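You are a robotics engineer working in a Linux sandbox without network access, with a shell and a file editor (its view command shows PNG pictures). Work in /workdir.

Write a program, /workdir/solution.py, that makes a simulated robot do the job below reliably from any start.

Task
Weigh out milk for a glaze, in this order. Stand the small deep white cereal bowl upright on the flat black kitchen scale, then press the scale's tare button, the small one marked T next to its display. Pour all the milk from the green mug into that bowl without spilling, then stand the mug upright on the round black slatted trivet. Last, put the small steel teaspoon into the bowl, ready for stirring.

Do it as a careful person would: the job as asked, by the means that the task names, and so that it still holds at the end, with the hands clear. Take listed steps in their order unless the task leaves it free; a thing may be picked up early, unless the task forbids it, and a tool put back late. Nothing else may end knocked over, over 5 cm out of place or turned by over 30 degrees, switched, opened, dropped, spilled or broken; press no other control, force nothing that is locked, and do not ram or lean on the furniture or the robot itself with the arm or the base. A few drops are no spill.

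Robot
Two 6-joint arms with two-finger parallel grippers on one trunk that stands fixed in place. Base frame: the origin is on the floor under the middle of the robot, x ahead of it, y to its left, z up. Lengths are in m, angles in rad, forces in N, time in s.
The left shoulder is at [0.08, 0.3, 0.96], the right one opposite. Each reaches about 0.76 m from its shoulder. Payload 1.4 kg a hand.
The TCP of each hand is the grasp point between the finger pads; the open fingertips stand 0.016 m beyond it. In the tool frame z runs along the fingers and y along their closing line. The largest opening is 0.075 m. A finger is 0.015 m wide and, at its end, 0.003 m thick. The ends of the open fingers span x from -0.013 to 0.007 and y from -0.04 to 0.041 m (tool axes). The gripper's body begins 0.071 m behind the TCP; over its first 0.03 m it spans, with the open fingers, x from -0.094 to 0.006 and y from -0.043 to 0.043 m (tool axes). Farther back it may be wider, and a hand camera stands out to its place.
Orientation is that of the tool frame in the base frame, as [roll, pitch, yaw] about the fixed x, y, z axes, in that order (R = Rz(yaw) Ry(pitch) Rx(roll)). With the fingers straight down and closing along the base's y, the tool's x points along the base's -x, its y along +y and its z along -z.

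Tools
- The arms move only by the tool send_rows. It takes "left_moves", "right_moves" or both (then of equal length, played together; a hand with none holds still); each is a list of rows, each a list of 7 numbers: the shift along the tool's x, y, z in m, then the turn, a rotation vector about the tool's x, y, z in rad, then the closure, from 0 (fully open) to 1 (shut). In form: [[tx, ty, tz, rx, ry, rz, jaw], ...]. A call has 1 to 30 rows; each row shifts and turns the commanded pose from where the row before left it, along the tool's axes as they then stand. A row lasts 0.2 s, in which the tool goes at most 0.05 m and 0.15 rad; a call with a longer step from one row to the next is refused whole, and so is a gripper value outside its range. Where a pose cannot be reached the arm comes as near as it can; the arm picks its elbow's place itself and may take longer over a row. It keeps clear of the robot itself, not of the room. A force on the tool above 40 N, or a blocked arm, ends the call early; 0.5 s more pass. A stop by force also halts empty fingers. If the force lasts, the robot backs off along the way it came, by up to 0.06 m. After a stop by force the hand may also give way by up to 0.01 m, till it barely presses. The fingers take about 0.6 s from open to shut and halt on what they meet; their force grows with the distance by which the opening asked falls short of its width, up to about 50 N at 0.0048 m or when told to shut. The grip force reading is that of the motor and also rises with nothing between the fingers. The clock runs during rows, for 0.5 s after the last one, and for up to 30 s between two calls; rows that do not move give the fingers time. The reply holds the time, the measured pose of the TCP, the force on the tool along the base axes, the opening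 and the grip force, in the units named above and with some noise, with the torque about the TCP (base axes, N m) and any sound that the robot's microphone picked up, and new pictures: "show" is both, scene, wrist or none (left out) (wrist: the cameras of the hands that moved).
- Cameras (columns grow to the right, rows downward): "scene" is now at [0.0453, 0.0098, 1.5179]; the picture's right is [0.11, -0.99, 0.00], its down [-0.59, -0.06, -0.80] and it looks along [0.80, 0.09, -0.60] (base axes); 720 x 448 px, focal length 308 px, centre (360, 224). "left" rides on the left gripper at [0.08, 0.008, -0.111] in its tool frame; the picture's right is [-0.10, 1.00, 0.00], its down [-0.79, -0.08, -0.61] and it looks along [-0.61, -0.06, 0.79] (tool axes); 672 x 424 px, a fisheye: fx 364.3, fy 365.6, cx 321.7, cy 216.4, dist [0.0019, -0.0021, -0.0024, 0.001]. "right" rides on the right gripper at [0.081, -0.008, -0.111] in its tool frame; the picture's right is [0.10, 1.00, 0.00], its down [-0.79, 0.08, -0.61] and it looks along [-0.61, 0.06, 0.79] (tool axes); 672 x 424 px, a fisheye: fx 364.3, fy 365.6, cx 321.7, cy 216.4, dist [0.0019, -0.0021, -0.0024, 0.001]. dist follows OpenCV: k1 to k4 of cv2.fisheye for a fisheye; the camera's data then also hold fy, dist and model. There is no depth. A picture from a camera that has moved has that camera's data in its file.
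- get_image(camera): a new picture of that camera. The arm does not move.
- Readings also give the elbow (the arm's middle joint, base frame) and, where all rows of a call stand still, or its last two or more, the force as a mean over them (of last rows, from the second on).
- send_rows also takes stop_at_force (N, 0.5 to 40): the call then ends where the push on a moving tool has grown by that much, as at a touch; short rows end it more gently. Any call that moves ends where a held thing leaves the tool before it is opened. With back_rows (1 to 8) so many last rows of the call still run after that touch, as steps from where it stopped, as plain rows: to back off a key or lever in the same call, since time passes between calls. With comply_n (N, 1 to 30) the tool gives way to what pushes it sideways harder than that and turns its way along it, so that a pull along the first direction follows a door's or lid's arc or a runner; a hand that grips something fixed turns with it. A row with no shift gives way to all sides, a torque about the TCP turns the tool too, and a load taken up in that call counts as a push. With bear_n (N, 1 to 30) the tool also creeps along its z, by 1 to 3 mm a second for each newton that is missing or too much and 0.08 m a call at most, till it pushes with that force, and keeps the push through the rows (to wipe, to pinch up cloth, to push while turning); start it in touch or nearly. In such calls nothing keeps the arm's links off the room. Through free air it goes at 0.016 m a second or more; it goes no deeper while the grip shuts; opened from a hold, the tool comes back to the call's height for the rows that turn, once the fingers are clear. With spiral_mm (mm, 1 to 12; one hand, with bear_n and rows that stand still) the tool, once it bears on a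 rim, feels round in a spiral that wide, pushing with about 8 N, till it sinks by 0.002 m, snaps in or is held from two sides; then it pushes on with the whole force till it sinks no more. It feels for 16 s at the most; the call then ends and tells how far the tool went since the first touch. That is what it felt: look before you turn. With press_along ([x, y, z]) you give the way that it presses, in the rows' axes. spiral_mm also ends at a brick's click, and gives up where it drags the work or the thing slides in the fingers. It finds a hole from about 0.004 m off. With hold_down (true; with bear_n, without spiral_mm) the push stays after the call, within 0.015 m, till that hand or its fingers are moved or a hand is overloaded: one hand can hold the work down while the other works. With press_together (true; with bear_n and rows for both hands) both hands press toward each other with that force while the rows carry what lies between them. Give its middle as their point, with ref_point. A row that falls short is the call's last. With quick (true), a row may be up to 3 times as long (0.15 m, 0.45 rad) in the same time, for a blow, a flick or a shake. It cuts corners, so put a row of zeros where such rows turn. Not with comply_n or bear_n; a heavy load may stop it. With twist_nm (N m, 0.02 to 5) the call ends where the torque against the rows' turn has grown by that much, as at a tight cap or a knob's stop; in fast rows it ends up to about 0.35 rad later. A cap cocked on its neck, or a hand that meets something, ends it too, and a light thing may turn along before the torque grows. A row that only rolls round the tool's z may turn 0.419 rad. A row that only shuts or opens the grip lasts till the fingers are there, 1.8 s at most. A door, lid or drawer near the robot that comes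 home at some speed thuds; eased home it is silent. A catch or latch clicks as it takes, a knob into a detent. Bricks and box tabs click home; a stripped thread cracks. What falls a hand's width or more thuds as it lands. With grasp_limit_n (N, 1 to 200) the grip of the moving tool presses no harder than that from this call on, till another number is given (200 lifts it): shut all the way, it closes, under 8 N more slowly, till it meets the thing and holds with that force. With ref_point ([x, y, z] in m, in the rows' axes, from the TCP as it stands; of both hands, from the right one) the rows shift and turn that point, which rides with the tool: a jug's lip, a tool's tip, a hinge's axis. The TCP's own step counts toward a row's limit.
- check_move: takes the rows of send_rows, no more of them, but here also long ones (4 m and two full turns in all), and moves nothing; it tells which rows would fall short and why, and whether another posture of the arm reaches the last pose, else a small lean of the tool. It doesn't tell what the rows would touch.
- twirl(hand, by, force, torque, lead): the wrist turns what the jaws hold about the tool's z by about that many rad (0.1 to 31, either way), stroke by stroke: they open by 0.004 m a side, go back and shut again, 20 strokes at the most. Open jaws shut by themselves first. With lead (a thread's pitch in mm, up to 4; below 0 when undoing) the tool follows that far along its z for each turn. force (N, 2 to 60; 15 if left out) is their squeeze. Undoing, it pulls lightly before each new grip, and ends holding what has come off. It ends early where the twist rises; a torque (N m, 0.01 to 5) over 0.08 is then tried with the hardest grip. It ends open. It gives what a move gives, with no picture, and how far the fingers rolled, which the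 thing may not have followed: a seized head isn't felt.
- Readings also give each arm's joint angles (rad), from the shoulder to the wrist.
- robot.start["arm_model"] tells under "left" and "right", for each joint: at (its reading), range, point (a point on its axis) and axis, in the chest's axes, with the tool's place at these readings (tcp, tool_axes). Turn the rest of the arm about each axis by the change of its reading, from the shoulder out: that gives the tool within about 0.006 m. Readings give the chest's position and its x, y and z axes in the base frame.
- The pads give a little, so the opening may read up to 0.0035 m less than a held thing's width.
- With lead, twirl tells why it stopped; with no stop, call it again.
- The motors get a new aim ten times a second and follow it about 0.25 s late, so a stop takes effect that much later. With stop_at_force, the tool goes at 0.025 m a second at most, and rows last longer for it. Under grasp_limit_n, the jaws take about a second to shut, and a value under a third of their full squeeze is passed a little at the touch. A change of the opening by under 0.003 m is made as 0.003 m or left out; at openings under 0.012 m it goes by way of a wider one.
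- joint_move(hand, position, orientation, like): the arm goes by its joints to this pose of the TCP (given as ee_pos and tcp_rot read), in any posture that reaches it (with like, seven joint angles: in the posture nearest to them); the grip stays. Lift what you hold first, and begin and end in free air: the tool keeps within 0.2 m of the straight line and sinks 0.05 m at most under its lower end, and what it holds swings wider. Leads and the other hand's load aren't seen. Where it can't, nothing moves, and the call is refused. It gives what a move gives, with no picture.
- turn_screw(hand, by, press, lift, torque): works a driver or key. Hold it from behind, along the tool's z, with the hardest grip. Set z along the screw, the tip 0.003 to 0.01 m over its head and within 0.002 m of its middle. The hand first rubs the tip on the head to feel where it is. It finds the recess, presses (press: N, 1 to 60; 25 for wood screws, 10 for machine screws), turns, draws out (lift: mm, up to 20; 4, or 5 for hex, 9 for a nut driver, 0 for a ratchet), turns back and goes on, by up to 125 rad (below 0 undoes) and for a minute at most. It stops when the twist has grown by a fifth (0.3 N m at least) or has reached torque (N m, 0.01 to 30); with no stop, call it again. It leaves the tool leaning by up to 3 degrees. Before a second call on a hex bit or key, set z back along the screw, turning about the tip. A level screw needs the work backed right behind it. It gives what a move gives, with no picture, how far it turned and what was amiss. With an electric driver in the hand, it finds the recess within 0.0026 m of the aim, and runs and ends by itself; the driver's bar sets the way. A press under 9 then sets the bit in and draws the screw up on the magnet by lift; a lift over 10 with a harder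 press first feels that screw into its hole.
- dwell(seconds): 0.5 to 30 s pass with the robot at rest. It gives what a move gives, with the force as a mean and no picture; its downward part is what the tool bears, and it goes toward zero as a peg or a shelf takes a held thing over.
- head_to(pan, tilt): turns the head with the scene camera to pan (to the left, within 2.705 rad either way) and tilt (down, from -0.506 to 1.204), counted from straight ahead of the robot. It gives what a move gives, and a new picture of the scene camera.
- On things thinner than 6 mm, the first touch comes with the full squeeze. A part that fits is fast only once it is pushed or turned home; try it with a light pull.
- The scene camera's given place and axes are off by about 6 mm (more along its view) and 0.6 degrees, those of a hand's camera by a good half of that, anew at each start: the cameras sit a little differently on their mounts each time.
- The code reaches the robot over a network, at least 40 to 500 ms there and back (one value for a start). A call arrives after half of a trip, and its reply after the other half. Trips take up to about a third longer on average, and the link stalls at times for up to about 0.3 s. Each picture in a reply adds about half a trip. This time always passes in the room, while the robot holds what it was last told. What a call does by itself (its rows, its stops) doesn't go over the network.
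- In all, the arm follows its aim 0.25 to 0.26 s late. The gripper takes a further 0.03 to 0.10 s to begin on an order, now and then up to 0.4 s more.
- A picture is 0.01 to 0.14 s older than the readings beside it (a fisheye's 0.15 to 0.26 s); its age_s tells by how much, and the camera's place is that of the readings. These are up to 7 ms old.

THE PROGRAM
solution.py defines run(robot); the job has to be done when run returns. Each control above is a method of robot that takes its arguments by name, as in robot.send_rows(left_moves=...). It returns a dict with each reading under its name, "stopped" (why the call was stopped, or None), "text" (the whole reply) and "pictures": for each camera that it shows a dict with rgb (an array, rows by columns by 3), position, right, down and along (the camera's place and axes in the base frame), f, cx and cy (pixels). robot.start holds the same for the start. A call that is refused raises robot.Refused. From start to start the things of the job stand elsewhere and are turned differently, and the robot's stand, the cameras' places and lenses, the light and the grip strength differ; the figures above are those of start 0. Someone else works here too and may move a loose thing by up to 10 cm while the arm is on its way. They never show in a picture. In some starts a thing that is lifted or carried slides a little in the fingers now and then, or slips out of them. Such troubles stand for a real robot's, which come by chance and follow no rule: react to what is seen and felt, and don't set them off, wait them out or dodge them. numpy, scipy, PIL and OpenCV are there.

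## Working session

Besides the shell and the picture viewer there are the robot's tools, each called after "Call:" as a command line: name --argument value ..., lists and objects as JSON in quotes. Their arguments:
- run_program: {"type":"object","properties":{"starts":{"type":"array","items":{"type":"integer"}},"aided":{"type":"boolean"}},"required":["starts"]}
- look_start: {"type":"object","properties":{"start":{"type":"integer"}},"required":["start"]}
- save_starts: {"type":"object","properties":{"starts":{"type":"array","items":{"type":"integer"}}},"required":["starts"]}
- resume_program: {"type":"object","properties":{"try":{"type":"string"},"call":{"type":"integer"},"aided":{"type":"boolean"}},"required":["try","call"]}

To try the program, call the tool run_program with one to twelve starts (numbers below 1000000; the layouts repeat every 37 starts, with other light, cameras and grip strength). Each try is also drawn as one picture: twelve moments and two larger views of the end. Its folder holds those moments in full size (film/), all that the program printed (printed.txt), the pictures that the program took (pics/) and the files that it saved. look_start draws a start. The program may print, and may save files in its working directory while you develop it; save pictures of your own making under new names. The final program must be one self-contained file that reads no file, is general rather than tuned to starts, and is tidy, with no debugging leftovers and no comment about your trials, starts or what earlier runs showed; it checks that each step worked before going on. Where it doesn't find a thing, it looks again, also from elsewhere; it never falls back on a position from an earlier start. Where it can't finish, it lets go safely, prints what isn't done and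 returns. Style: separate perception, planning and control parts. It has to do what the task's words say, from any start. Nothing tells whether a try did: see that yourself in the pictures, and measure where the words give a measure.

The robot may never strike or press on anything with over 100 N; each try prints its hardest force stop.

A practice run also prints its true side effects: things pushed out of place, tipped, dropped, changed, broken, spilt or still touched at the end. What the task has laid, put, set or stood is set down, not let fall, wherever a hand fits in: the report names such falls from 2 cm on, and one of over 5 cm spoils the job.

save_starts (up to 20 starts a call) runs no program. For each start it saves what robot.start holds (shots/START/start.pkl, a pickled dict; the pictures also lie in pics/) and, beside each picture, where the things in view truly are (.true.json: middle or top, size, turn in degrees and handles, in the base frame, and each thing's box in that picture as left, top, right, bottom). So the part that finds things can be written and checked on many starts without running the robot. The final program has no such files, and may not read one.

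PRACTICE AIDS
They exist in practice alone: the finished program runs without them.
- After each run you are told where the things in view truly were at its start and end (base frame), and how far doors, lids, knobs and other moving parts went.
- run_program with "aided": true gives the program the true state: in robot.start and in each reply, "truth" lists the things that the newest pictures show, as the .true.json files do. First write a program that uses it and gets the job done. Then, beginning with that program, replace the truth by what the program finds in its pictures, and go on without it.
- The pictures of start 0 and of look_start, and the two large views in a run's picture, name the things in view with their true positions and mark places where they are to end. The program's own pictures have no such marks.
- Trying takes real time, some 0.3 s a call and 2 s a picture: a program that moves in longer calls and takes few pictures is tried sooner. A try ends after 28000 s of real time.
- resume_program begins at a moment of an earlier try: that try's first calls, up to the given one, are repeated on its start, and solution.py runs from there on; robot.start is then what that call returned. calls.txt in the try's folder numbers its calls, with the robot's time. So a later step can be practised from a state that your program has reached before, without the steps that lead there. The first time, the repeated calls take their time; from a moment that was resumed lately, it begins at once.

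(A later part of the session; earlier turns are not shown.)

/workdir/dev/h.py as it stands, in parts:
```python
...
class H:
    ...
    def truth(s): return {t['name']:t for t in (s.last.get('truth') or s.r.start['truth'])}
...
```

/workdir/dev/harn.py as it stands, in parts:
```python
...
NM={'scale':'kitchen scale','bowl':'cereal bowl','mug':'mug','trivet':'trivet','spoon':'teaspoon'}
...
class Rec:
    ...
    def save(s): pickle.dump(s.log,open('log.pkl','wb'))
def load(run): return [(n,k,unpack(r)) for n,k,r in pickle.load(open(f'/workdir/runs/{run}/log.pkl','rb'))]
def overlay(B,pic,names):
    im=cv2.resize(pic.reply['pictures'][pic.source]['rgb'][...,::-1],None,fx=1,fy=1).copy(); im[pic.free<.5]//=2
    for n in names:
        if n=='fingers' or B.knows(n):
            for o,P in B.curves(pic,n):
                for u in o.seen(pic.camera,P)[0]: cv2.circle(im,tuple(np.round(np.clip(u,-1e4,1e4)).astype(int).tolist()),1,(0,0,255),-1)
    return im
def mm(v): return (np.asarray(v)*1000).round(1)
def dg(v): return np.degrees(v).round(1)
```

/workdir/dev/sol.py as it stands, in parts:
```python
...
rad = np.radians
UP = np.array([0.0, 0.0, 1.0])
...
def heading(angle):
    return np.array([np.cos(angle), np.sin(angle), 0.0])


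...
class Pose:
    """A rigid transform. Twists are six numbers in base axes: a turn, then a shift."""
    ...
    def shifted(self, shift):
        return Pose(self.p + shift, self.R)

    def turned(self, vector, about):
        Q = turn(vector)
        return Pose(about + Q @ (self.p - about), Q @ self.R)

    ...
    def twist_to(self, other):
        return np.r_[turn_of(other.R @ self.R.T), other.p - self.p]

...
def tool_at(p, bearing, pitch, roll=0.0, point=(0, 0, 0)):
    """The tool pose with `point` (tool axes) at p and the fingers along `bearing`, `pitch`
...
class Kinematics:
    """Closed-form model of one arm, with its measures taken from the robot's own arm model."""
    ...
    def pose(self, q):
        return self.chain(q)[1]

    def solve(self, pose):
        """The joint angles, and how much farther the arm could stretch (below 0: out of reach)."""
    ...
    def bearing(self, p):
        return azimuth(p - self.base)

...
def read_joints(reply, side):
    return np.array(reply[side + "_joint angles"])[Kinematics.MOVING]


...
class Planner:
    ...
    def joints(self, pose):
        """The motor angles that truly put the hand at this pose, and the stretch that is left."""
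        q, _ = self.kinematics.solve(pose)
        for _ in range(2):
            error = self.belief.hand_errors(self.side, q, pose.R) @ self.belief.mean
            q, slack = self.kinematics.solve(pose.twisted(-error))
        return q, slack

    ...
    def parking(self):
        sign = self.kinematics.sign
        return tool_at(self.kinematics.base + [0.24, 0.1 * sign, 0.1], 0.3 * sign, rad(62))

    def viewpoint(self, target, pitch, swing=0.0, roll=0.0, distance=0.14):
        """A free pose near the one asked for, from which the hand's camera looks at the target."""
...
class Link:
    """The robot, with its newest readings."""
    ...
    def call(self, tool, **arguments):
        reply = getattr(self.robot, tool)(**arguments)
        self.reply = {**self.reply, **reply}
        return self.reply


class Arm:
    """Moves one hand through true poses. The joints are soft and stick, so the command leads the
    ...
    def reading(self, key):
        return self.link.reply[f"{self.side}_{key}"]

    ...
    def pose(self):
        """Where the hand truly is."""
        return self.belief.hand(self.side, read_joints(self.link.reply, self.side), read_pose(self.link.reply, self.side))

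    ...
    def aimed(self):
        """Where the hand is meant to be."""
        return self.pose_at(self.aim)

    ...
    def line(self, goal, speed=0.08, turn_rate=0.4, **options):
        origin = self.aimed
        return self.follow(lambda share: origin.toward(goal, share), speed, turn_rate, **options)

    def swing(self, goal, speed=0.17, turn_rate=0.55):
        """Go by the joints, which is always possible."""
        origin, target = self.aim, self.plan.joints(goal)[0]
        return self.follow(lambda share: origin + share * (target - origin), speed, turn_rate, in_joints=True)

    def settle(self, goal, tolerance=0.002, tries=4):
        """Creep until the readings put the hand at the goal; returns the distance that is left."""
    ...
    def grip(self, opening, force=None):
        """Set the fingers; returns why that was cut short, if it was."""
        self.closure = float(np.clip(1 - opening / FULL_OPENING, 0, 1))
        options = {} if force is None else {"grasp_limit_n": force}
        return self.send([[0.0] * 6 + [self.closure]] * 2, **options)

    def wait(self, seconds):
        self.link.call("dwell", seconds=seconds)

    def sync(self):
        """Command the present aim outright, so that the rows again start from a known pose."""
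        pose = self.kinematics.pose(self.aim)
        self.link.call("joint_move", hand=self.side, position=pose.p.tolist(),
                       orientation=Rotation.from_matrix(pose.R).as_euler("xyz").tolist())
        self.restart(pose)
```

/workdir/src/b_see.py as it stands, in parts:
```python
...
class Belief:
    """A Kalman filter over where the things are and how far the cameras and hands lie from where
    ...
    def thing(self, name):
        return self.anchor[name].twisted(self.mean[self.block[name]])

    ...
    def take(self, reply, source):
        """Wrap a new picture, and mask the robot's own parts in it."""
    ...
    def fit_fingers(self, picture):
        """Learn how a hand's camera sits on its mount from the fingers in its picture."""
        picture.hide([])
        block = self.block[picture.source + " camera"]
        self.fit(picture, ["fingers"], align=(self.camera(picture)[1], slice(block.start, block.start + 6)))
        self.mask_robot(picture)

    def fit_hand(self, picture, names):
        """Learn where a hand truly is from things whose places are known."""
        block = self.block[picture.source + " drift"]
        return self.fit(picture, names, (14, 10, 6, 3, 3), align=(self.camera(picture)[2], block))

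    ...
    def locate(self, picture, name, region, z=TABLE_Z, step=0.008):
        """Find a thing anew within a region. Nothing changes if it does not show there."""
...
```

```bash
cd /workdir; cat src/d_plan.py src/e_ctl.py dev/harn.py dev/mk.sh dev/mont.py
```

```text
# ======================================================================================
# Planning
# ======================================================================================

def hand_spheres(opening):
    """Spheres (x, y, z, radius in tool axes) that outline a hand."""
    finger = np.array([[-0.003, 0.002, 0.013, 0.004], [-0.001, 0.003, 0.0, 0.004], [-0.017, 0.003, 0.0, 0.004],
                       [-0.003, 0.007, -0.02, 0.007], [-0.028, 0.006, -0.02, 0.007],
                       [-0.008, 0.013, -0.052, 0.013], [-0.044, 0.012, -0.052, 0.013]]) + [0, opening / 2, 0, 0]
    body = [[x, y, -0.086, 0.015] for x in (-0.08, -0.044, -0.008) for y in (-0.035, 0.0, 0.035)]
    camera = [[0.087, 0, -0.119, 0.019], [0.05, 0, -0.117, 0.01]]
    wrist = [[-0.044, 0, z, 0.038] for z in (-0.13, -0.17)]
    return np.vstack([finger, finger * [1, -1, 1, 1], body, camera, wrist])


def distance_to(name, pose, points):
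    """How far points lie outside a thing, taken as a simple solid."""
    x, y, z = np.moveaxis(pose.inverse() @ points, -1, 0)
    if name == "scale":
        aside, top = np.maximum(np.abs(x) - SCALE_W / 2, np.abs(y) - SCALE_D / 2), SCALE_H
    elif name == "bowl":
        aside, top = np.hypot(x, y) - np.interp(z, BOWL_WALL[:, 1], BOWL_WALL[:, 0]), BOWL_H
    elif name == "trivet":
        aside, top = np.hypot(x, y) - TRIVET_R, TRIVET_H
    elif name == "mug":
        aside, top = np.hypot(x, y) - MUG_R, MUG_H
    else:
        return np.linalg.norm((points[..., None, :] - pose @ MUG_HANDLE), axis=-1).min(-1) - 0.007
    above = z - top
    return np.where((aside > 0) & (above > 0), np.hypot(aside, above), np.maximum(aside, above))


class Planner:
    """Answers whether one arm can take a pose, and how much room the hand has there."""

    def __init__(self, side, belief):
        self.side, self.belief, self.kinematics = side, belief, belief.kinematics[side]

    def joints(self, pose):
        """The motor angles that truly put the hand at this pose, and the stretch that is left."""
        q, _ = self.kinematics.solve(pose)
        for _ in range(2):
            error = self.belief.hand_errors(self.side, q, pose.R) @ self.belief.mean
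            q, slack = self.kinematics.solve(pose.twisted(-error))
        return q, slack

    def reaches(self, pose, slack=0.005, room=0.08):
        q, left = self.joints(pose)
        return left > slack and self.kinematics.room(q) > room

    def clearance(self, pose, opening, ignore=()):
        spheres = hand_spheres(opening)
        points = pose @ spheres[:, :3]
        gaps = [] if "table" in ignore else [points[:, 2] - TABLE_Z]
        for name, owner in (("scale",) * 2, ("bowl",) * 2, ("trivet",) * 2, ("mug",) * 2, ("handle", "mug")):
            if name not in ignore and self.belief.knows(owner):
                gaps.append(distance_to(name, self.belief.thing(owner), points))
        return float(np.min(np.array(gaps) - spheres[:, 3])) if gaps else 1.0

    def parking(self):
        sign = self.kinematics.sign
        return tool_at(self.kinematics.base + [0.24, 0.1 * sign, 0.1], 0.3 * sign, rad(62))

    def viewpoint(self, target, pitch, swing=0.0, roll=0.0, distance=0.14):
        """A free pose near the one asked for, from which the hand's camera looks at the target."""
        bearing = self.kinematics.bearing(target) + swing
        for extra in np.arange(0, 0.25, 0.02):
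            for tilt in (pitch, pitch - rad(8), pitch - rad(16)):
                pose = tool_at(target, bearing, tilt, roll, point=(0, 0, distance + extra))
                if self.reaches(pose, 0.015) and self.clearance(pose, FULL_OPENING) > 0.04:
                    return pose
        return None


# ======================================================================================
# Control
# ======================================================================================

class Link:
    """The robot, with its newest readings."""

    def __init__(self, robot):
        self.robot, self.reply = robot, robot.start

    def call(self, tool, **arguments):
        reply = getattr(self.robot, tool)(**arguments)
        self.reply = {**self.reply, **reply}
        return self.reply


class Arm:
    """Moves one hand through true poses. The joints are soft and stick, so the command leads the
    aim by the friction, by the sag under a load, and by whatever else the readings show."""

    FRICTION = rad([0.15, 0.8, 0.65, 0.5, 0.33, 0.33])
    SOFTNESS = np.array([0.0, 1 / 80, 1 / 80, 1 / 40, 1 / 10, 1 / 10])
    ROW_TIME = 0.2

    def __init__(self, side, link, belief):
        self.side, self.link, self.belief = side, link, belief
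        self.plan = Planner(side, belief)
        self.kinematics = self.plan.kinematics
        self.closure = 0.0
        self.weight, self.weight_at = 0.0, np.zeros(3)
        self.restart(read_pose(link.reply, side))

    def restart(self, command):
        self.command = command
        self.aim = self.kinematics.solve(command)[0]
        self.lead, self.bias = np.zeros(6), np.zeros(6)

    def reading(self, key):
        return self.link.reply[f"{self.side}_{key}"]

    @property
    def opening(self):
        return self.reading("opening")

    @property
    def pose(self):
        """Where the hand truly is."""
        return self.belief.hand(self.side, read_joints(self.link.reply, self.side), read_pose(self.link.reply, self.side))

    @property
    def aimed(self):
        """Where the hand is meant to be."""
        return self.pose_at(self.aim)

    def pose_at(self, q):
        return self.belief.hand(self.side, q, self.kinematics.pose(q))

    def sag(self, q):
        force = -self.weight * UP
        lever = self.kinematics.pose(q).R @ self.weight_at
        return self.SOFTNESS * (self.kinematics.jacobian(q).T @ np.r_[np.cross(lever, force), force])

    def rows_through(self, path):
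        rows = []
        for q in path:
            self.lead = np.clip(self.lead + 3 * (q - self.aim), -self.FRICTION, self.FRICTION)
            self.aim = q
            motors = q + self.lead + self.bias - self.sag(q)
            motors[2] = max(motors[2], self.kinematics.straight + 0.1)
            origin, goal = self.command, self.kinematics.pose(np.clip(motors, *(self.kinematics.limits + [0.01, -0.01]).T))
            twist = origin.twist_to(goal)
            count = 1 + int(max(norm(twist[:3]) / 0.145, norm(twist[3:]) / 0.048))
            for k in range(1, count + 1):
                target = origin.toward(goal, k / count)
                step = self.command.inverse() @ target
                rows.append([*step.p.tolist(), *turn_of(step.R).tolist(), self.closure])
                self.command = target
        return rows

    def send(self, rows, **options):
        """Play rows; returns why they were cut short, if they were."""
        for first in range(0, len(rows), 30):
            reply = self.link.call("send_rows", **{self.side + "_moves": rows[first:first + 30]}, **options)
            if reply["stopped"] or "out of reach" in reply["text"]:
                self.restart(read_pose(reply, self.side))
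                return reply["stopped"] or "out of reach"
        return None

    def follow(self, pose_at, speed, turn_rate, in_joints=False, **options):
        """Follow a path, given as a function of the share done, with a gentle start and end."""
        as_pose = self.kinematics.pose if in_joints else (lambda pose: pose)
        probes = [as_pose(pose_at(share)) for share in np.linspace(0, 1, 9)]
        twists = np.array([a.twist_to(b) for a, b in zip(probes, probes[1:])])
        seconds = max(np.linalg.norm(twists[:, 3:], axis=1).sum() / speed,
                      np.linalg.norm(twists[:, :3], axis=1).sum() / turn_rate)
        count = int(np.ceil(seconds / self.ROW_TIME)) + 1
        pace = np.minimum(np.minimum(np.arange(count) + 0.7, np.arange(count)[::-1] + 0.7), 3.0)
        path = [pose_at(share) for share in np.cumsum(pace) / pace.sum()]
        if not in_joints:
            path = [self.plan.joints(pose)[0] for pose in path]
        return self.send(self.rows_through(path), **options)

    def line(self, goal, speed=0.08, turn_rate=0.4, **options):
        origin = self.aimed
        return self.follow(lambda share: origin.toward(goal, share), speed, turn_rate, **options)

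    def swing(self, goal, speed=0.17, turn_rate=0.55):
        """Go by the joints, which is always possible."""
        origin, target = self.aim, self.plan.joints(goal)[0]
        return self.follow(lambda share: origin + share * (target - origin), speed, turn_rate, in_joints=True)

    def settle(self, goal, tolerance=0.002, tries=4):
        """Creep until the readings put the hand at the goal; returns the distance that is left."""
        for _ in range(tries):
            twist = self.pose.twist_to(goal)
            if norm(twist[3:]) < tolerance and norm(twist[:3]) < 10 * tolerance:
                break
            target = self.plan.joints(goal)[0]
            J = self.kinematics.jacobian(target) * np.array([0.15] * 3 + [1.0] * 3)[:, None]
            error = np.linalg.solve(J.T @ J + 0.015 ** 2 * np.eye(6), J.T @ np.r_[0.15 * twist[:3], twist[3:]])
            lag = np.clip(error - (target - self.aim), -0.03, 0.03)
            reverse = (error * self.lead < 0) & (np.abs(error) > 0.003)
            self.bias += lag
            self.lead = np.where(reverse, -0.4 * self.lead, self.lead)
            self.send(self.rows_through([target]))
        return norm(goal.p - self.pose.p)

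    def grip(self, opening, force=None):
        """Set the fingers; returns why that was cut short, if it was."""
        self.closure = float(np.clip(1 - opening / FULL_OPENING, 0, 1))
        options = {} if force is None else {"grasp_limit_n": force}
        return self.send([[0.0] * 6 + [self.closure]] * 2, **options)

    def wait(self, seconds):
        self.link.call("dwell", seconds=seconds)

    def sync(self):
        """Command the present aim outright, so that the rows again start from a known pose."""
        pose = self.kinematics.pose(self.aim)
        self.link.call("joint_move", hand=self.side, position=pose.p.tolist(),
                       orientation=Rotation.from_matrix(pose.R).as_euler("xyz").tolist())
        self.restart(pose)
import pickle,cv2,numpy as np,inspect
from sol import *
NM={'scale':'kitchen scale','bowl':'cereal bowl','mug':'mug','trivet':'trivet','spoon':'teaspoon'}
def tpose(t):
    a=rad(t['yaw']); c=np.array([*t['centre'][:2],t['foot_top_z'][0]])
    return upright(c-(0.019*heading(a) if t['name']=='mug' else 0),a)
def pack(r):
    r=dict(r); r['pictures']={c:{**p,'rgb':cv2.imencode('.png',p['rgb'])[1]} for c,p in r.get('pictures',{}).items()}; return r
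def unpack(r):
    r=dict(r); r['pictures']={c:{**p,'rgb':cv2.imdecode(p['rgb'],1)} for c,p in r.get('pictures',{}).items()}; return r
class Rec:
    def __init__(s,robot): s._r=robot; s.start=robot.start; s.Refused=robot.Refused; s.log=[('start',{},pack(robot.start))]; s.truth={t['name']:t for t in robot.start.get('truth',[])}
    def __getattr__(s,n):
        def f(**k):
            r=getattr(s._r,n)(**k); s.log.append((n,k,pack(r))); s.truth.update({t['name']:t for t in r.get('truth') or []})
            for l in r['text'].split('\n'):
                if not l.startswith(('t:','left_','right_','chest','head','left joints','right joints')) and n!='get_image': print(f'    #{len(s.log)-1}>',l[:200])
            return r
        return f
    def save(s): pickle.dump(s.log,open('log.pkl','wb'))
def load(run): return [(n,k,unpack(r)) for n,k,r in pickle.load(open(f'/workdir/runs/{run}/log.pkl','rb'))]
def overlay(B,pic,names):
    im=cv2.resize(pic.reply['pictures'][pic.source]['rgb'][...,::-1],None,fx=1,fy=1).copy(); im[pic.free<.5]//=2
    for n in names:
        if n=='fingers' or B.knows(n):
            for o,P in B.curves(pic,n):
                for u in o.seen(pic.camera,P)[0]: cv2.circle(im,tuple(np.round(np.clip(u,-1e4,1e4)).astype(int).tolist()),1,(0,0,255),-1)
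    return im
def mm(v): return (np.asarray(v)*1000).round(1)
def dg(v): return np.degrees(v).round(1)
#!/bin/bash
cd /workdir; cat src/[a-z]_*.py > dev/sol.py
import sys,cv2,numpy as np
def mont(files,out,cols=2,scale=1,crop=None):
    ims=[cv2.imread(f) for f in files]
    if crop: ims=[i[crop[1]:crop[3],crop[0]:crop[2]] for i in ims]
    ims=[cv2.resize(i,None,fx=scale,fy=scale,interpolation=cv2.INTER_CUBIC if scale>1 else cv2.INTER_AREA) for i in ims]
    h=max(i.shape[0] for i in ims);w=max(i.shape[1] for i in ims)
    rows=(len(ims)+cols-1)//cols
    M=np.zeros((rows*h,cols*w,3),np.uint8)
    for k,i in enumerate(ims):
        i=i.copy(); cv2.putText(i,'/'.join(files[k].split('/')[-3:]).replace('pics/','').replace('.png',''),(3,12),0,0.45,(0,255,255),1)
        M[k//cols*h:k//cols*h+i.shape[0],k%cols*w:k%cols*w+i.shape[1]]=i
    cv2.imwrite(out,M)
if __name__=='__main__':
    mont(sys.argv[4:],sys.argv[1],int(sys.argv[2]),float(sys.argv[3]))
```

View /workdir/start0/pics/000_scene.png

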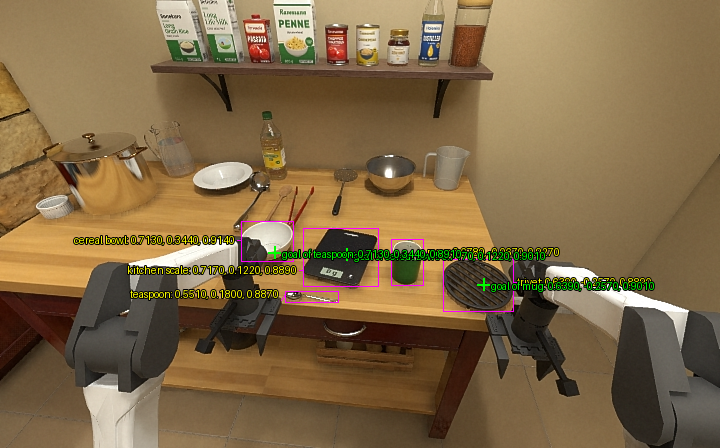

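```bash
cd /workdir; ls runs/006_start14 runs/006_start7; python dev/mont.py /tmp/m.png 3 0.75 runs/006_start14/o*.png; cat shots/14/*.true.json | head -80; ls shots/14
```

```text
runs/006_start14:
calls.txt
film
film.png
log.pkl
o13.png
o17.png
o20.png
o23.png
o29.png
o31.png
o36.png
o7.png
pics
printed.txt
solution.py

runs/006_start7:
calls.txt
film
film.png
log.pkl
o11.png
o16.png
o19.png
o22.png
o25.png
o30.png
o32.png
o35.png
pics
printed.txt
solution.py
pics
start.pklcat: 'shots/14/*.true.json': No such file or directory
```

View /tmp/m.png

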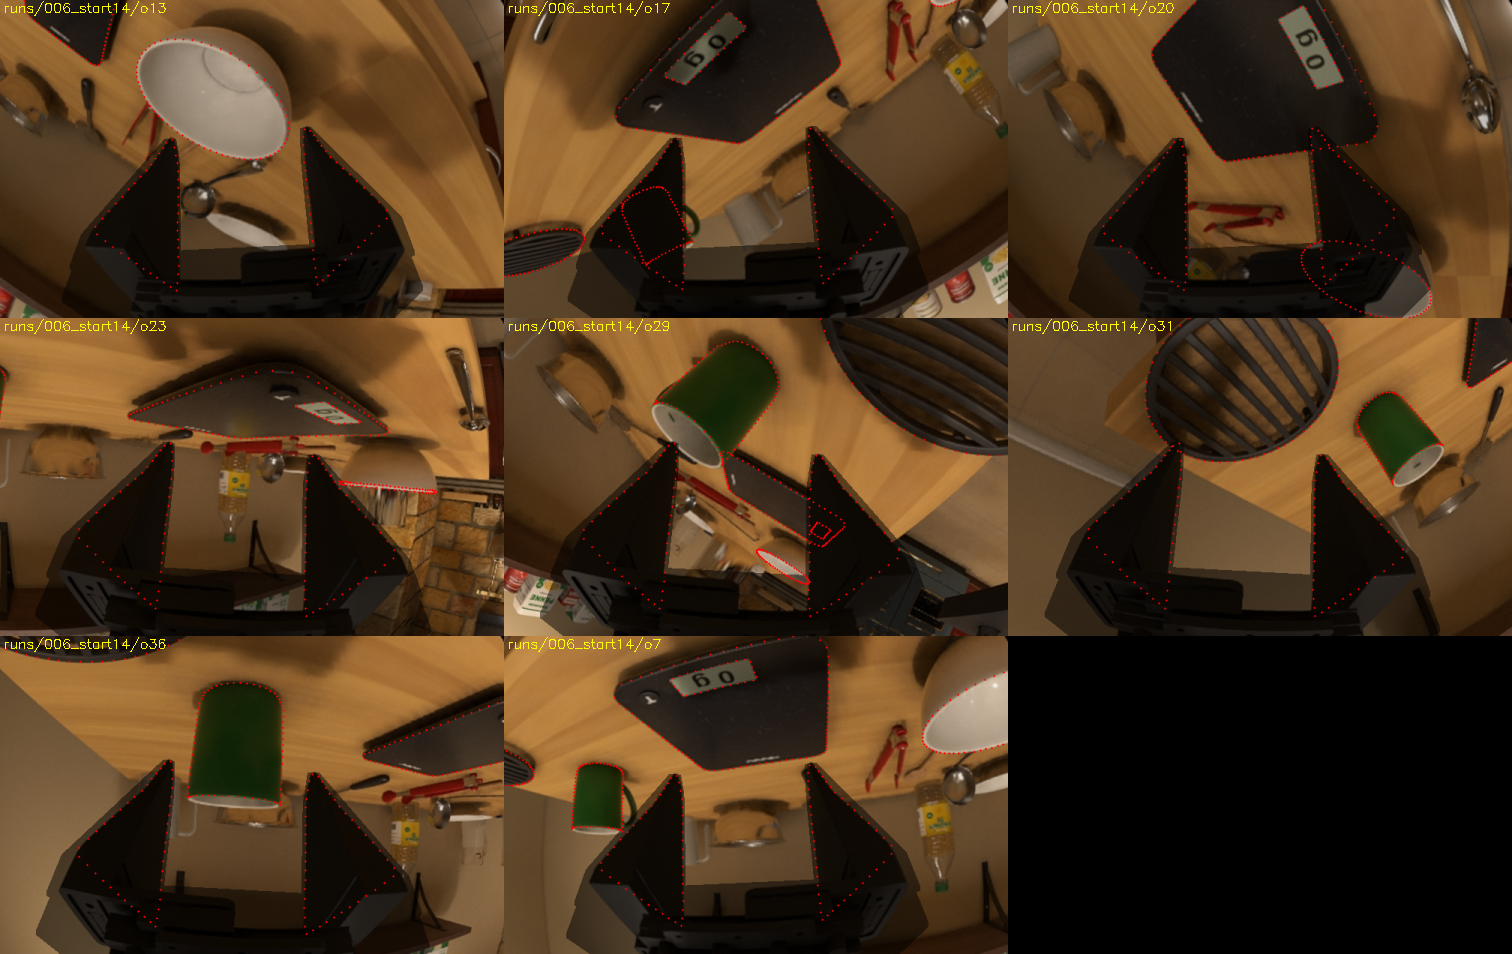

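```bash
cd /workdir; ls shots/14/pics; cat shots/14/pics/*scene*.true.json | python -c "
import json,sys
for t in json.load(sys.stdin): print(t)"; cat runs/006_start14/printed.txt
```

```text
000_left.json
000_left.png
000_left.true.json
000_right.json
000_right.png
000_right.true.json
000_scene.json
000_scene.png
000_scene.true.json
time_s
things
scale True
bowl True
mug True
trivet True
l scale lag [1.1 0.6 0.2] 0 [1.1 0.6 0.2] innov [ 0.2 -0.8 -1.1] [-8.6  2.3  1.4] {'s': 1.0, 'b': 1.0, 'm': 0.79, 't': 0.65}
l bowl lag [-1.6  1.3  2.9] 4 [-0.6 -0.8 -1.9] innov [-0.4 -0.6 -0.5] [5.7 3.5 1.1] {'s': 1.0, 'b': 1.0, 'm': None, 't': None}
l scale lag [-3.1  1.9 -4.3] 2 [-0.2  0.1 -1.9] innov [ 0.  -0.1 -0.1] [-0.3 -1.2 -0.9] {'s': 0.99, 'b': None, 'm': None, 't': 0.67}
l scale lag [-1.7 -1.1  1.1] 1 [-1.2 -0.9 -0. ] innov [-0.1 -0.1 -0.2] [-0.9 -3.7  0. ] {'s': 1.0, 'b': None, 'm': None, 't': None}
 mount [-0.1 -0.1 -0.2] [ 2.6 -0.7 -3.8] joints [-0.1 -0.3 -0.1 -0.7 -0.5 -0.9] tool [ 0.2 -0.2  0.5] [ 3.  -0.4 -1.8]
r scale lag [-1.3  0.5 -0.6] 0 [-1.3  0.5 -0.6] innov [-1.3  1.6 -0.4] [  2.5  -9.2 -11.9] {'s': 0.85, 'b': 0.09, 'm': None, 't': None}
r mug lag [-3.2 -0.5 -9.9] 4 [-1.3  0.3  2.2] innov [ 0.6  0.1 -0.1] [-0.4  0.8  3.8] {'s': 0.92, 'b': 1.0, 'm': 0.82, 't': 1.0}
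r trivet lag [-0.1 -0.7 -0.8] 0 [-0.1 -0.7 -0.8] innov [ 0.4 -0.  -0. ] [0.3 2.4 2. ] {'s': 1.0, 'b': None, 'm': 0.9, 't': 1.0}
r mug lag [ 4.2 -0.1  2. ] 3 [-1.5  0.5  0.4] innov [ 0.  -0.2 -0.1] [-0.1  0.1  0.4] {'s': 0.98, 'b': None, 'm': 0.88, 't': None}
 mount [-0.2  0.  -0.1] [-0.3 -0.4  5.5] joints [-1.  -0.3 -0.   0.9 -0.5 -0. ] tool [0.3 0.2 0. ] [ 1.8 -0.3 -2.2]
err [array([ 2.2, -6.9]), array([ 4.8, -6.1]), array([ 0.2, -7.3]), array([-2.1, -5.8])]
```

```bash
cd /workdir; python - <<'E'
import json,pickle,sys
sys.path.insert(0,'dev')
from harn import *
L=load('006_start14')
for t in L[0][2]['truth']: print(t)
print(L[3][2]['text']); print([k for k in L[3][2]])
E
cat runs/006_start14/calls.txt | cut -c1-150 | head -12
```

```text
{'name': 'cereal bowl', 'centre': [0.627, 0.37, 0.914], 'size': [0.15, 0.148, 0.068], 'yaw': -12.0, 'tilt': 0, 'foot_top_z': [0.88, 0.948]}
{'name': 'kitchen scale', 'centre': [0.674, 0.14, 0.889], 'size': [0.17, 0.22, 0.018], 'yaw': -95.0, 'tilt': 0, 'foot_top_z': [0.88, 0.898]}
{'name': 'kitchen scale tare button', 'centre': [0.584, 0.092, 0.899], 'handles': [[0.584, 0.092, 0.901]], 'moves': 'slides', 'axis': [0.0, 0.0, -1.0], 'now': -0.0, 'shut_open': [0.0, 0.002]}
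{'name': 'mug', 'centre': [0.732, -0.111, 0.927], 'size': [0.116, 0.078, 0.095], 'yaw': 12.0, 'tilt': 0, 'foot_top_z': [0.88, 0.975], 'handles': [[0.784, -0.1, 0.935]]}
{'name': 'trivet', 'centre': [0.551, -0.23, 0.889], 'size': [0.18, 0.18, 0.018], 'yaw': 0.0, 'tilt': 0, 'foot_top_z': [0.88, 0.898]}
{'name': 'teaspoon', 'centre': [0.491, 0.18, 0.887], 'size': [0.14, 0.029, 0.014], 'yaw': 90.0, 'tilt': 0, 'foot_top_z': [0.88, 0.894], 'handles': [[0.491, 0.161, 0.887]]}
t: 6.3
left_ee_pos: [0.298, 0.4005, 1.0584]
left_tcp_rot: [-3.141, 0.482, -2.839]
left_wrist_force: [-3.3, 0.6, -2.6]
left_moment: [0.01, 0.0, -0.07]
left_opening: 0.075
left_finger_force: 0.0
left_joint angles: [-0.415, -0.281, 0.0, 1.777, 1.168, 1.517, -0.101]
left_elbow: [0.011, 0.2781, 1.214]
right_ee_pos: [0.2976, -0.399, 1.0603]
right_tcp_rot: [3.14, 0.483, 2.839]
right_wrist_force: [1.8, 0.3, 0.7]
right_moment: [-0.07, -0.04, -0.06]
right_opening: 0.075
right_finger_force: 0.1
right_joint angles: [-0.412, -0.284, 0.0, 1.772, 1.175, 1.517, -0.099]
right_elbow: [0.0111, -0.278, 1.2129]
right joints allow a turn about the tool's z of: [2.269, -2.094]
chest position: [-0.0002, -0.0, 0.9601]
chest axes: [[1.0, 0.0, 0.0], [0.0, 1.0, 0.0], [0.0, 0.0, 1.0]]
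head pan, tilt: [0.051, 0.895]
['stopped', 'text', 't', 'left_ee_pos', 'left_tcp_rot', 'left_wrist_force', 'left_moment', 'left_opening', 'left_finger_force', 'left_joint angles', 'left_elbow', 'right_ee_pos', 'right_tcp_rot', 'right_wrist_force', 'right_moment', 'right_opening', 'right_finger_force', 'right_joint angles', 'right_elbow', "right joints allow a turn about the tool's z of", 'chest position', 'chest axes', 'head pan, tilt', 'truth', 'pictures']
1 2.6 s send_rows
2 3.8 s joint_move
3 6.3 s send_rows
4 7.5 s joint_move
5 9.1 s head_to
6 14.4 s send_rows
7 14.8 s get_image
8 18.2 s send_rows
9 19.4 s send_rows
10 20.5 s send_rows
11 21.6 s send_rows
12 22.8 s send_rows
```

```bash
cd /workdir; cat > dev/x.py <<'E'
from harn import *
import os
def rim_pinch(axis, radius, height, flare, around, lean, depth, wall=0.004):
    out=heading(around); down=-np.sin(flare)*out-np.cos(flare)*UP
    along=np.sign(lean)*np.cross(UP,out); lean=abs(lean)
    z=np.cos(lean)*down+np.sin(lean)*along; x=np.sin(lean)*down-np.cos(lean)*along
    R=np.column_stack([x,np.cross(z,x),z])
    chord=depth*np.tan(lean)+0.015*np.cos(lean)
    inner=np.sqrt((radius-wall)**2-(chord/2)**2)
    corner=axis+height*UP+(radius+inner)/2*out+depth*down+(depth*np.tan(lean)-chord/2)*along
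    return Pose(corner-R@[0.003,0,0.017],R)
class X:
    def __init__(s,robot):
        s.robot=robot; s.link=Link(robot); s.B=Belief({a:Kinematics(robot.start,a) for a in('left','right')}); s.arms={a:Arm(a,s.link,s.B) for a in s.B.kinematics}
        s.names=['scale','bowl','mug','trivet']
    def begin(s):
        for arm in s.arms.values():
            arm.swing(arm.plan.parking()); arm.sync()
        pic=s.B.take(s.link.call('head_to',pan=0.05,tilt=0.78),'scene')
        for n in s.names: print(n,s.B.locate(pic,n,(.42,.95,-.55,.65),step=.012 if n=='scale' else .008))
    def look(s,a,names=None,fingers=True,tag=''):
        arm=s.arms[a]; B=s.B; names=s.names if names is None else names
        pic=B.take(s.link.call('get_image',camera=a),a)
        if fingers: B.fit_fingers(pic)
        before=arm.pose; sp=B.fit_hand(pic,names); d=before.twist_to(arm.pose)
        print('look',len(s.robot.log)-1,tag,'innov',dg(d[:3]),mm(d[3:]),{k[0]:v and round(float(v),2) for k,v in sp.items()})
        cv2.imwrite(f'o{len(s.robot.log)-1:03d}.png',overlay(B,pic,s.names+['fingers'])); return pic
    def view(s,a,n,pi,sw,ro):
        arm=s.arms[a]; v=arm.plan.viewpoint(s.B.thing(n).p,rad(pi),rad(sw),rad(ro))
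        arm.swing(v); return s.look(a)
    def tr(s,n,tag='',cam='scene'):
        s.link.call('get_image',camera=cam); t=s.robot.truth[NM[n]]
        print('  T',len(s.robot.log)-1,tag,t['centre'],'yaw',t['yaw'],'tilt',t['tilt'],t['foot_top_z'],{k:v for k,v in t.items() if k not in('name','centre','size','yaw','tilt','foot_top_z','handles')})
    def st(s,a,tag=''):
        arm=s.arms[a]; q=read_joints(s.link.reply,a)
        print('  S',tag,'p',mm(arm.pose.p),'lag',mm(arm.pose.p-arm.aimed.p),'q-cmd',dg(q-arm.kinematics.solve(arm.command)[0]),'open',mm(arm.opening),arm.reading('finger_force'),'F',arm.reading('wrist_force'))
    def dump(s,tag):
        r=s.robot; s.robot=s.link.robot=None
        pickle.dump((s,r.truth),open(f'/workdir/ck/{tag}.pkl','wb')); s.robot=s.link.robot=r; print('CHECKPOINT',tag,len(r.log)-1)
def resume(robot,tag):
    s,t=pickle.load(open(f'/workdir/ck/{tag}.pkl','rb')); s.robot=s.link.robot=robot; robot.truth={**t,**robot.truth}; return s
E
mkdir -p ck; cat > solution.py <<'E'
import sys
sys.path.insert(0,'/workdir/dev')
from x import *
def run(robot):
    robot=Rec(robot)
    try:
        s=X(robot); s.begin(); B=s.B; arm=s.arms['right']; a='right'
        s.view(a,'scale',50,0,0); s.view(a,'mug',55,20,-50); s.view(a,'mug',45,-10,0)
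        s.dump('s14'); s.tr('mug')
        def chord(back=0.0):
            m=B.thing('mug').p; b=arm.kinematics.bearing(m)
            return tool_at(m+UP*0.08-(0.0105+back)*heading(b),b,rad(20),point=(-0.002,0,0.017))
        arm.line(chord(0.05).shifted(UP*0.02)); arm.line(chord(0.04)); arm.settle(chord(0.04)); s.look(a)
        arm.line(chord(0.012),speed=0.03); arm.settle(chord(0.012),0.0015); s.look(a); s.tr('mug','pre')
        arm.line(chord(-0.003),speed=0.015); s.st(a); s.tr('mug','touch'); s.look(a,['scale','trivet'],False)
        arm.grip(0,12); s.st(a,'grip'); s.tr('mug','grip')
        p=arm.aimed; arm.weight=4; arm.line(p.shifted(UP*0.012),speed=0.02); s.st(a,'up'); s.tr('mug','up')
        b=arm.kinematics.bearing(p.p)
        arm.line(arm.aimed.shifted(-0.02*heading(b)),speed=0.02); s.st(a,'back'); s.tr('mug','back')
        arm.wait(3); s.st(a,'wait'); s.tr('mug','wait'); s.look(a,['scale','trivet'],False)
        arm.weight=0; arm.line(arm.aimed.shifted(-0.014*UP),speed=0.02); arm.grip(0.075); s.tr('mug','released')
        arm.line(arm.aimed.shifted(-0.04*heading(b)+0.03*UP)); s.tr('mug','end')
    finally: robot.save()
E
dev/mk.sh
```

```text
(no output)
```

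Call:
run_program --starts '[14]' --aided true

```text
start 14: the program ran to its end; ended at 57 s after 35 calls; force stops 0; side effects: mug is still touched; picture: runs/007_start14/film.png
truly, at the start (base frame, m): cereal bowl middle [0.627, 0.37, 0.914], turned -12.0 degrees; kitchen scale middle [0.674, 0.14, 0.889], turned -95.0 degrees; kitchen scale tare button middle [0.584, 0.092, 0.899], slid to -0.0 (shut 0.0, open 0.002); mug middle [0.732, -0.111, 0.927], turned 12.0 degrees; trivet middle [0.551, -0.23, 0.889], turned 0.0 degrees; teaspoon middle [0.491, 0.18, 0.887], turned 90.0 degrees
truly, at the end (base frame, m): cereal bowl middle [0.627, 0.37, 0.914], turned -12.0 degrees; kitchen scale middle [0.674, 0.14, 0.889], turned -95.0 degrees; kitchen scale tare button middle [0.584, 0.092, 0.899], slid to -0.0 (shut 0.0, open 0.002); mug middle [0.679, -0.126, 0.928], turned 10.0 degrees; trivet middle [0.551, -0.23, 0.889], turned 0.0 degrees; teaspoon middle [0.491, 0.18, 0.887], turned 90.0 degrees; cutlery drawer middle [0.731, 0.099, 0.725], slid to 0.0 (shut 0.0, open 0.4)
truly, parts that move: kitchen scale tare button slides from 0 (shut) to 2 (open) mm: -0 at the start, -0 to -0 on the way, -0 at the end; cutlery drawer slides from 0 (shut) to 400 (open) mm: 0 at the start, 0 to 0 on the way, 0 at the end
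scale True
bowl True
mug True
trivet True
look 7  innov [-1.2  1.8  0.2] [ -4.   -1.1 -12.9] {'s': 0.13, 'b': 0.81, 'm': None, 't': None}
look 9  innov [0.4 0.2 0.3] [-4.5  2.   3.8] {'s': 0.95, 'b': 1.0, 'm': 0.86, 't': 1.0}
look 11  innov [ 0.2 -0.5 -0.1] [-0.1  0.4  1.3] {'s': 0.98, 'b': None, 'm': 0.9, 't': None}
CHECKPOINT s14 11
  T 12  [0.732, -0.111, 0.927] yaw 12.0 tilt 0 [0.88, 0.975] {}
look 15  innov [ 0.1 -0.  -0. ] [-1.1  3.   1.4] {'s': 0.8, 'b': None, 'm': 1.0, 't': None}
look 17  innov [ 0.  -0.  -0.1] [-0.9  0.2  0.5] {'s': 0.74, 'b': None, 'm': 1.0, 't': None}
  T 18 pre [0.732, -0.111, 0.927] yaw 12.0 tilt 0 [0.88, 0.975] {}
  S  p [ 684.2 -114.4  968.1] lag [ 0.2 -0.5  4.3] q-cmd [ 0.2 -1.1  0.5 -0.3  0.4  0.2] open 75.0 0.1 F [-8.3, -2.5, 0.3]
  T 20 touch [0.737, -0.11, 0.929] yaw 12.0 tilt 6 [0.875, 0.983] {}
look 21  innov [ 0.  -0.1 -0. ] [-0.3 -0.2  0.2] {'s': 0.75, 't': None}
  S grip p [ 684.7 -113.9  968.5] lag [1.  0.2 4.4] q-cmd [ 0.2 -1.   0.   0.1  0.4  0.2] open 74.7 13.5 F [-7.3, -1.5, 0.2]
  T 23 grip [0.737, -0.11, 0.929] yaw 12.0 tilt 7 [0.874, 0.983] {}
  S up p [ 680.5 -115.9  971.3] lag [-3.3 -1.8 -4.6] q-cmd [0.1 2.7 1.3 3.5 0.3 0. ] open 74.5 12.8 F [-4.2, -0.9, -6.9]
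  T 25 up [0.735, -0.11, 0.928] yaw 11.0 tilt 5 [0.876, 0.981] {}
  S back p [ 659.6 -121.7  969.2] lag [-5.  -1.8 -6.7] q-cmd [ 0.1  2.4  0.9  3.9  0.3 -0. ] open 74.3 11.8 F [8.8, 3.7, -2.9]
  T 27 back [0.717, -0.115, 0.928] yaw 11.0 tilt 1 [0.879, 0.976] {}
  S wait p [ 659.4 -121.8  969.1] lag [-5.2 -1.9 -6.8] q-cmd [ 0.1  2.4  0.9  3.9  0.3 -0. ] open 74.3 12.8 F [6.1, 2.7, -3.4]
  T 29 wait [0.717, -0.115, 0.928] yaw 11.0 tilt 1 [0.879, 0.976] {}
look 30  innov [-0.2  0.  -0. ] [-1.8 -0.6 -1.4] {'s': 0.63, 't': None}
  T 33 released [0.72, -0.115, 0.928] yaw 11.0 tilt 4 [0.877, 0.98] {}
  T 35 end [0.679, -0.126, 0.928] yaw 10.0 tilt 0 [0.88, 0.975] {}
```

```bash
cd /workdir/runs/007_start14; ls pics | tr '\n' ' '; python ../../dev/mont.py /tmp/m.png 2 0.8 o017.png o021.png o030.png film/$(ls film | tail -1)
```

```text
000_left.json 000_left.png 000_right.json 000_right.png 000_scene.json 000_scene.png 006_scene.json 006_scene.png 009_right.json 009_right.png 011_right.json 011_right.png 014_right.json 014_right.png 015_scene.json 015_scene.png 018_right.json 018_right.png 021_right.json 021_right.png 022_scene.json 022_scene.png 024_scene.json 024_scene.png 025_right.json 025_right.png 027_scene.json 027_scene.png 029_scene.json 029_scene.png 031_scene.json 031_scene.png 033_scene.json 033_scene.png 034_right.json 034_right.png 037_scene.json 037_scene.png 039_scene.json 039_scene.png 
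```

View /tmp/m.png

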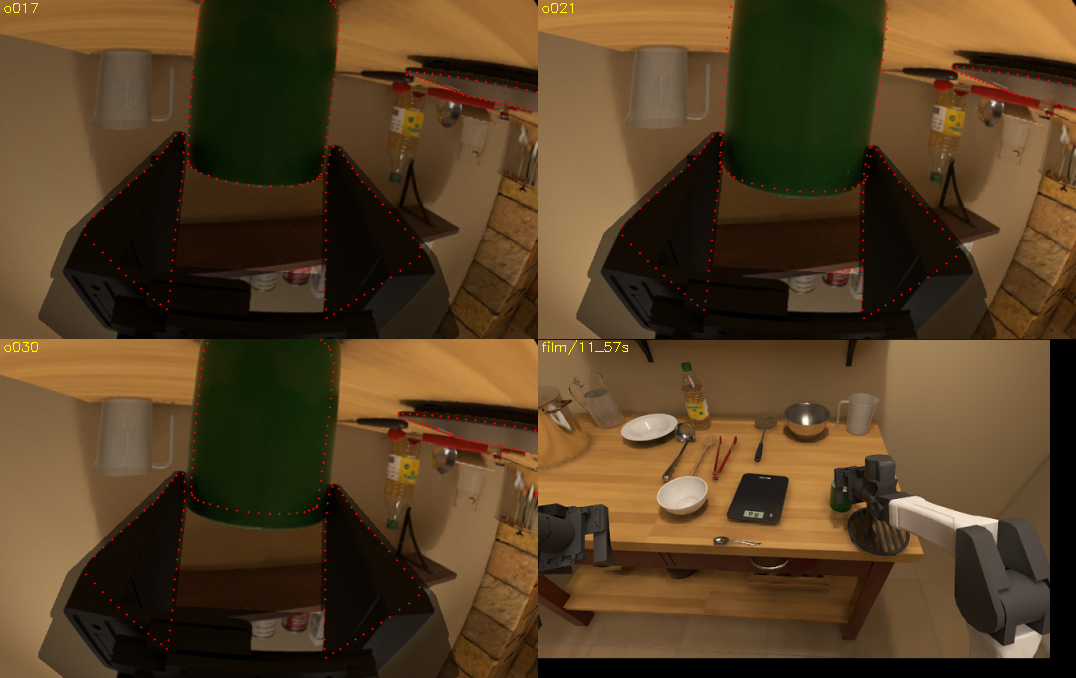

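```bash
cd /workdir; cat > solution.py <<'E'
import sys
sys.path.insert(0,'/workdir/dev')
from x import *
def run(robot):
    robot=Rec(robot)
    try:
        s=resume(robot,'s14'); B=s.B; arm=s.arms['right']; a='right'
        def g():
            m=B.thing('mug').p; b=arm.kinematics.bearing(m)
            return rim_pinch(m,MUG_R,MUG_H,0,b-rad(90),rad(57),0.022)
        print(arm.plan.joints(g()))
        arm.grip(0.034)
        arm.line(g().shifted(UP*0.045)); arm.settle(g().shifted(UP*0.045)); s.look(a)
        arm.line(g(),speed=0.03); arm.settle(g(),0.0015); s.look(a); s.tr('mug','pre'); s.st(a)
        arm.grip(0,200); s.st(a,'grip'); s.tr('mug','grip'); s.look(a,['scale','trivet'],False)
        p=arm.aimed; arm.line(p.shifted(UP*0.03),speed=0.02); s.st(a,'up'); s.tr('mug','up')
        arm.line(p.shifted(UP*0.08),speed=0.03); s.st(a,'up'); s.tr('mug','up')
        s.look(a,['scale','trivet'],False)
        arm.line(p.shifted(UP*0.06),speed=0.02); s.st(a,'down'); s.tr('mug','down')
        b=arm.kinematics.bearing(p.p)
        arm.line(arm.aimed.turned(-rad(25)*heading(b),arm.aimed.p),turn_rate=0.15); s.st(a,'tilt'); s.tr('mug','tilt');  s.look(a,['scale','trivet'],False)
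        arm.line(p.shifted(UP*0.06),turn_rate=0.15); s.st(a,'back'); s.tr('mug','back')
        arm.line(p,speed=0.02); s.st(a,'down'); s.tr('mug','down'); arm.grip(0.034); s.tr('mug','released')
        arm.line(p.shifted(0.05*UP)); s.tr('mug','end')
    finally: robot.save()
E
```

```text
(no output)
```

Call:
resume_program --try "007_start14" --call 11 --aided true

```text
start 14: the program ran to its end; ended at 78 s after 35 calls; force stops 0; side effects: none; picture: runs/008_start14/film.png
truly, at the start (base frame, m): cereal bowl middle [0.627, 0.37, 0.914], turned -12.0 degrees; kitchen scale middle [0.674, 0.14, 0.889], turned -95.0 degrees; kitchen scale tare button middle [0.584, 0.092, 0.899], slid to -0.0 (shut 0.0, open 0.002); mug middle [0.732, -0.111, 0.927], turned 12.0 degrees; trivet middle [0.551, -0.23, 0.889], turned 0.0 degrees; teaspoon middle [0.491, 0.18, 0.887], turned 90.0 degrees
truly, at the end (base frame, m): cereal bowl middle [0.627, 0.37, 0.914], turned -12.0 degrees; kitchen scale middle [0.674, 0.14, 0.889], turned -95.0 degrees; kitchen scale tare button middle [0.584, 0.092, 0.899], slid to -0.0 (shut 0.0, open 0.002); mug middle [0.741, -0.111, 0.927], turned 9.0 degrees; trivet middle [0.551, -0.23, 0.889], turned 0.0 degrees; teaspoon middle [0.491, 0.18, 0.887], turned 90.0 degrees; cutlery drawer middle [0.731, 0.099, 0.725], slid to 0.0 (shut 0.0, open 0.4); steel mixing bowl middle [1.1, -0.01, 0.93], turned -90.0 degrees
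truly, parts that move: kitchen scale tare button slides from 0 (shut) to 2 (open) mm: -0 at the start, -0 to -0 on the way, -0 at the end; cutlery drawer slides from 0 (shut) to 400 (open) mm: 0 at the start, 0 to 0 on the way, 0 at the end
(array([ 0.21995263,  1.10126445,  0.47453919,  0.53452069,  1.51779976,
       -0.03869783]), np.float64(0.0035404278078189355))
look 7  innov [ 0.3  0.1 -0. ] [-2.3  4.2 -1.6] {'s': 0.92, 'b': None, 'm': 0.98, 't': None}
look 13  innov [0.1 0.  0.2] [ 1.5 -2.7  0.7] {'s': 0.86, 'b': None, 'm': 0.91, 't': None}
  T 14 pre [0.732, -0.111, 0.927] yaw 12.0 tilt 0 [0.88, 0.975] {}
  S  p [ 723.  -138.5  955. ] lag [ 2.5  0.9 -9.5] q-cmd [-0.2 -0.8  4.1 -2.4 -0.  -0.1] open 34.0 0.1 F [11.2, 2.2, 0.6]
  S grip p [ 720.3 -137.5  958.5] lag [-0.2  2.  -6. ] q-cmd [-0.  -1.4  4.2 -1.7 -0.2 -0.2] open 13.6 51.1 F [-9.3, -2.3, -2.3]
  T 16 grip [0.729, -0.113, 0.929] yaw 13.0 tilt 2 [0.879, 0.979] {}
look 17  innov [ 0.  0. -0.] [ 0.  -0.1  0.2] {'s': 0.89, 't': None}
  S up p [ 701.1 -143.4  962.5] lag [ -9.7  -1.7 -27.8] q-cmd [-0.1  3.8 -2.8  5.2  0.1 -0.5] open 11.3 51.8 F [4.1, 1.5, -4.0]
  T 19 up [0.708, -0.118, 0.929] yaw 10.0 tilt 1 [0.88, 0.977] {}
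  S up p [ 683.3 -147.9  990.8] lag [ -9.6  -2.2 -38.7] q-cmd [-0.2  0.7  5.6  1.   0.2 -0.6] open 11.3 51.5 F [1.4, 0.7, -4.9]
  T 21 up [0.693, -0.122, 0.957] yaw 10.0 tilt 2 [0.908, 1.007] {}
look 22  innov [-0.2  0.  -0.1] [ 0.3  1.1 -1.2] {'s': 0.91, 't': None}
  S down p [ 693.6 -146.4  963.3] lag [ -6.9  -2.5 -51.1] q-cmd [ 0.   1.3  3.7  2.2  0.5 -0.4] open 11.3 52.5 F [12.9, 2.5, -3.5]
  T 24 down [0.7, -0.12, 0.928] yaw 10.0 tilt 3 [0.878, 0.978] {}
  S tilt p [ 700.7 -143.  1036.3] lag [ 0.1  0.9 21.9] q-cmd [-0.3  1.9  2.7  3.5 -0.7  0.2] open 11.3 52.2 F [9.3, 3.0, -1.6]
  T 26 tilt [0.719, -0.131, 0.994] yaw 13.0 tilt 25 [0.927, 1.06] {}
look 27  innov [-0.1  0.1  0.1] [-0.2 -0.8 -0.6] {'s': 1.0, 't': None}
  S back p [ 691.5 -147.4  990.5] lag [ -9.2  -3.5 -24. ] q-cmd [ 0.1  2.6 -1.   4.7  0.9 -0.9] open 11.2 52.3 F [-5.9, -1.0, -4.2]
  T 29 back [0.699, -0.12, 0.961] yaw 10.0 tilt 0 [0.914, 1.009] {}
  S down p [ 721.4 -139.3  977.6] lag [ 0.9  0.2 13. ] q-cmd [ 0.1 -0.6  5.4  1.7  0.6 -0.6] open 11.2 52.2 F [6.5, 0.3, -3.9]
  T 31 down [0.734, -0.113, 0.948] yaw 10.0 tilt 6 [0.894, 1.002] {}
  T 33 released [0.741, -0.111, 0.927] yaw 9.0 tilt 0 [0.88, 0.975] {}
  T 35 end [0.741, -0.111, 0.927] yaw 9.0 tilt 0 [0.88, 0.975] {}
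```

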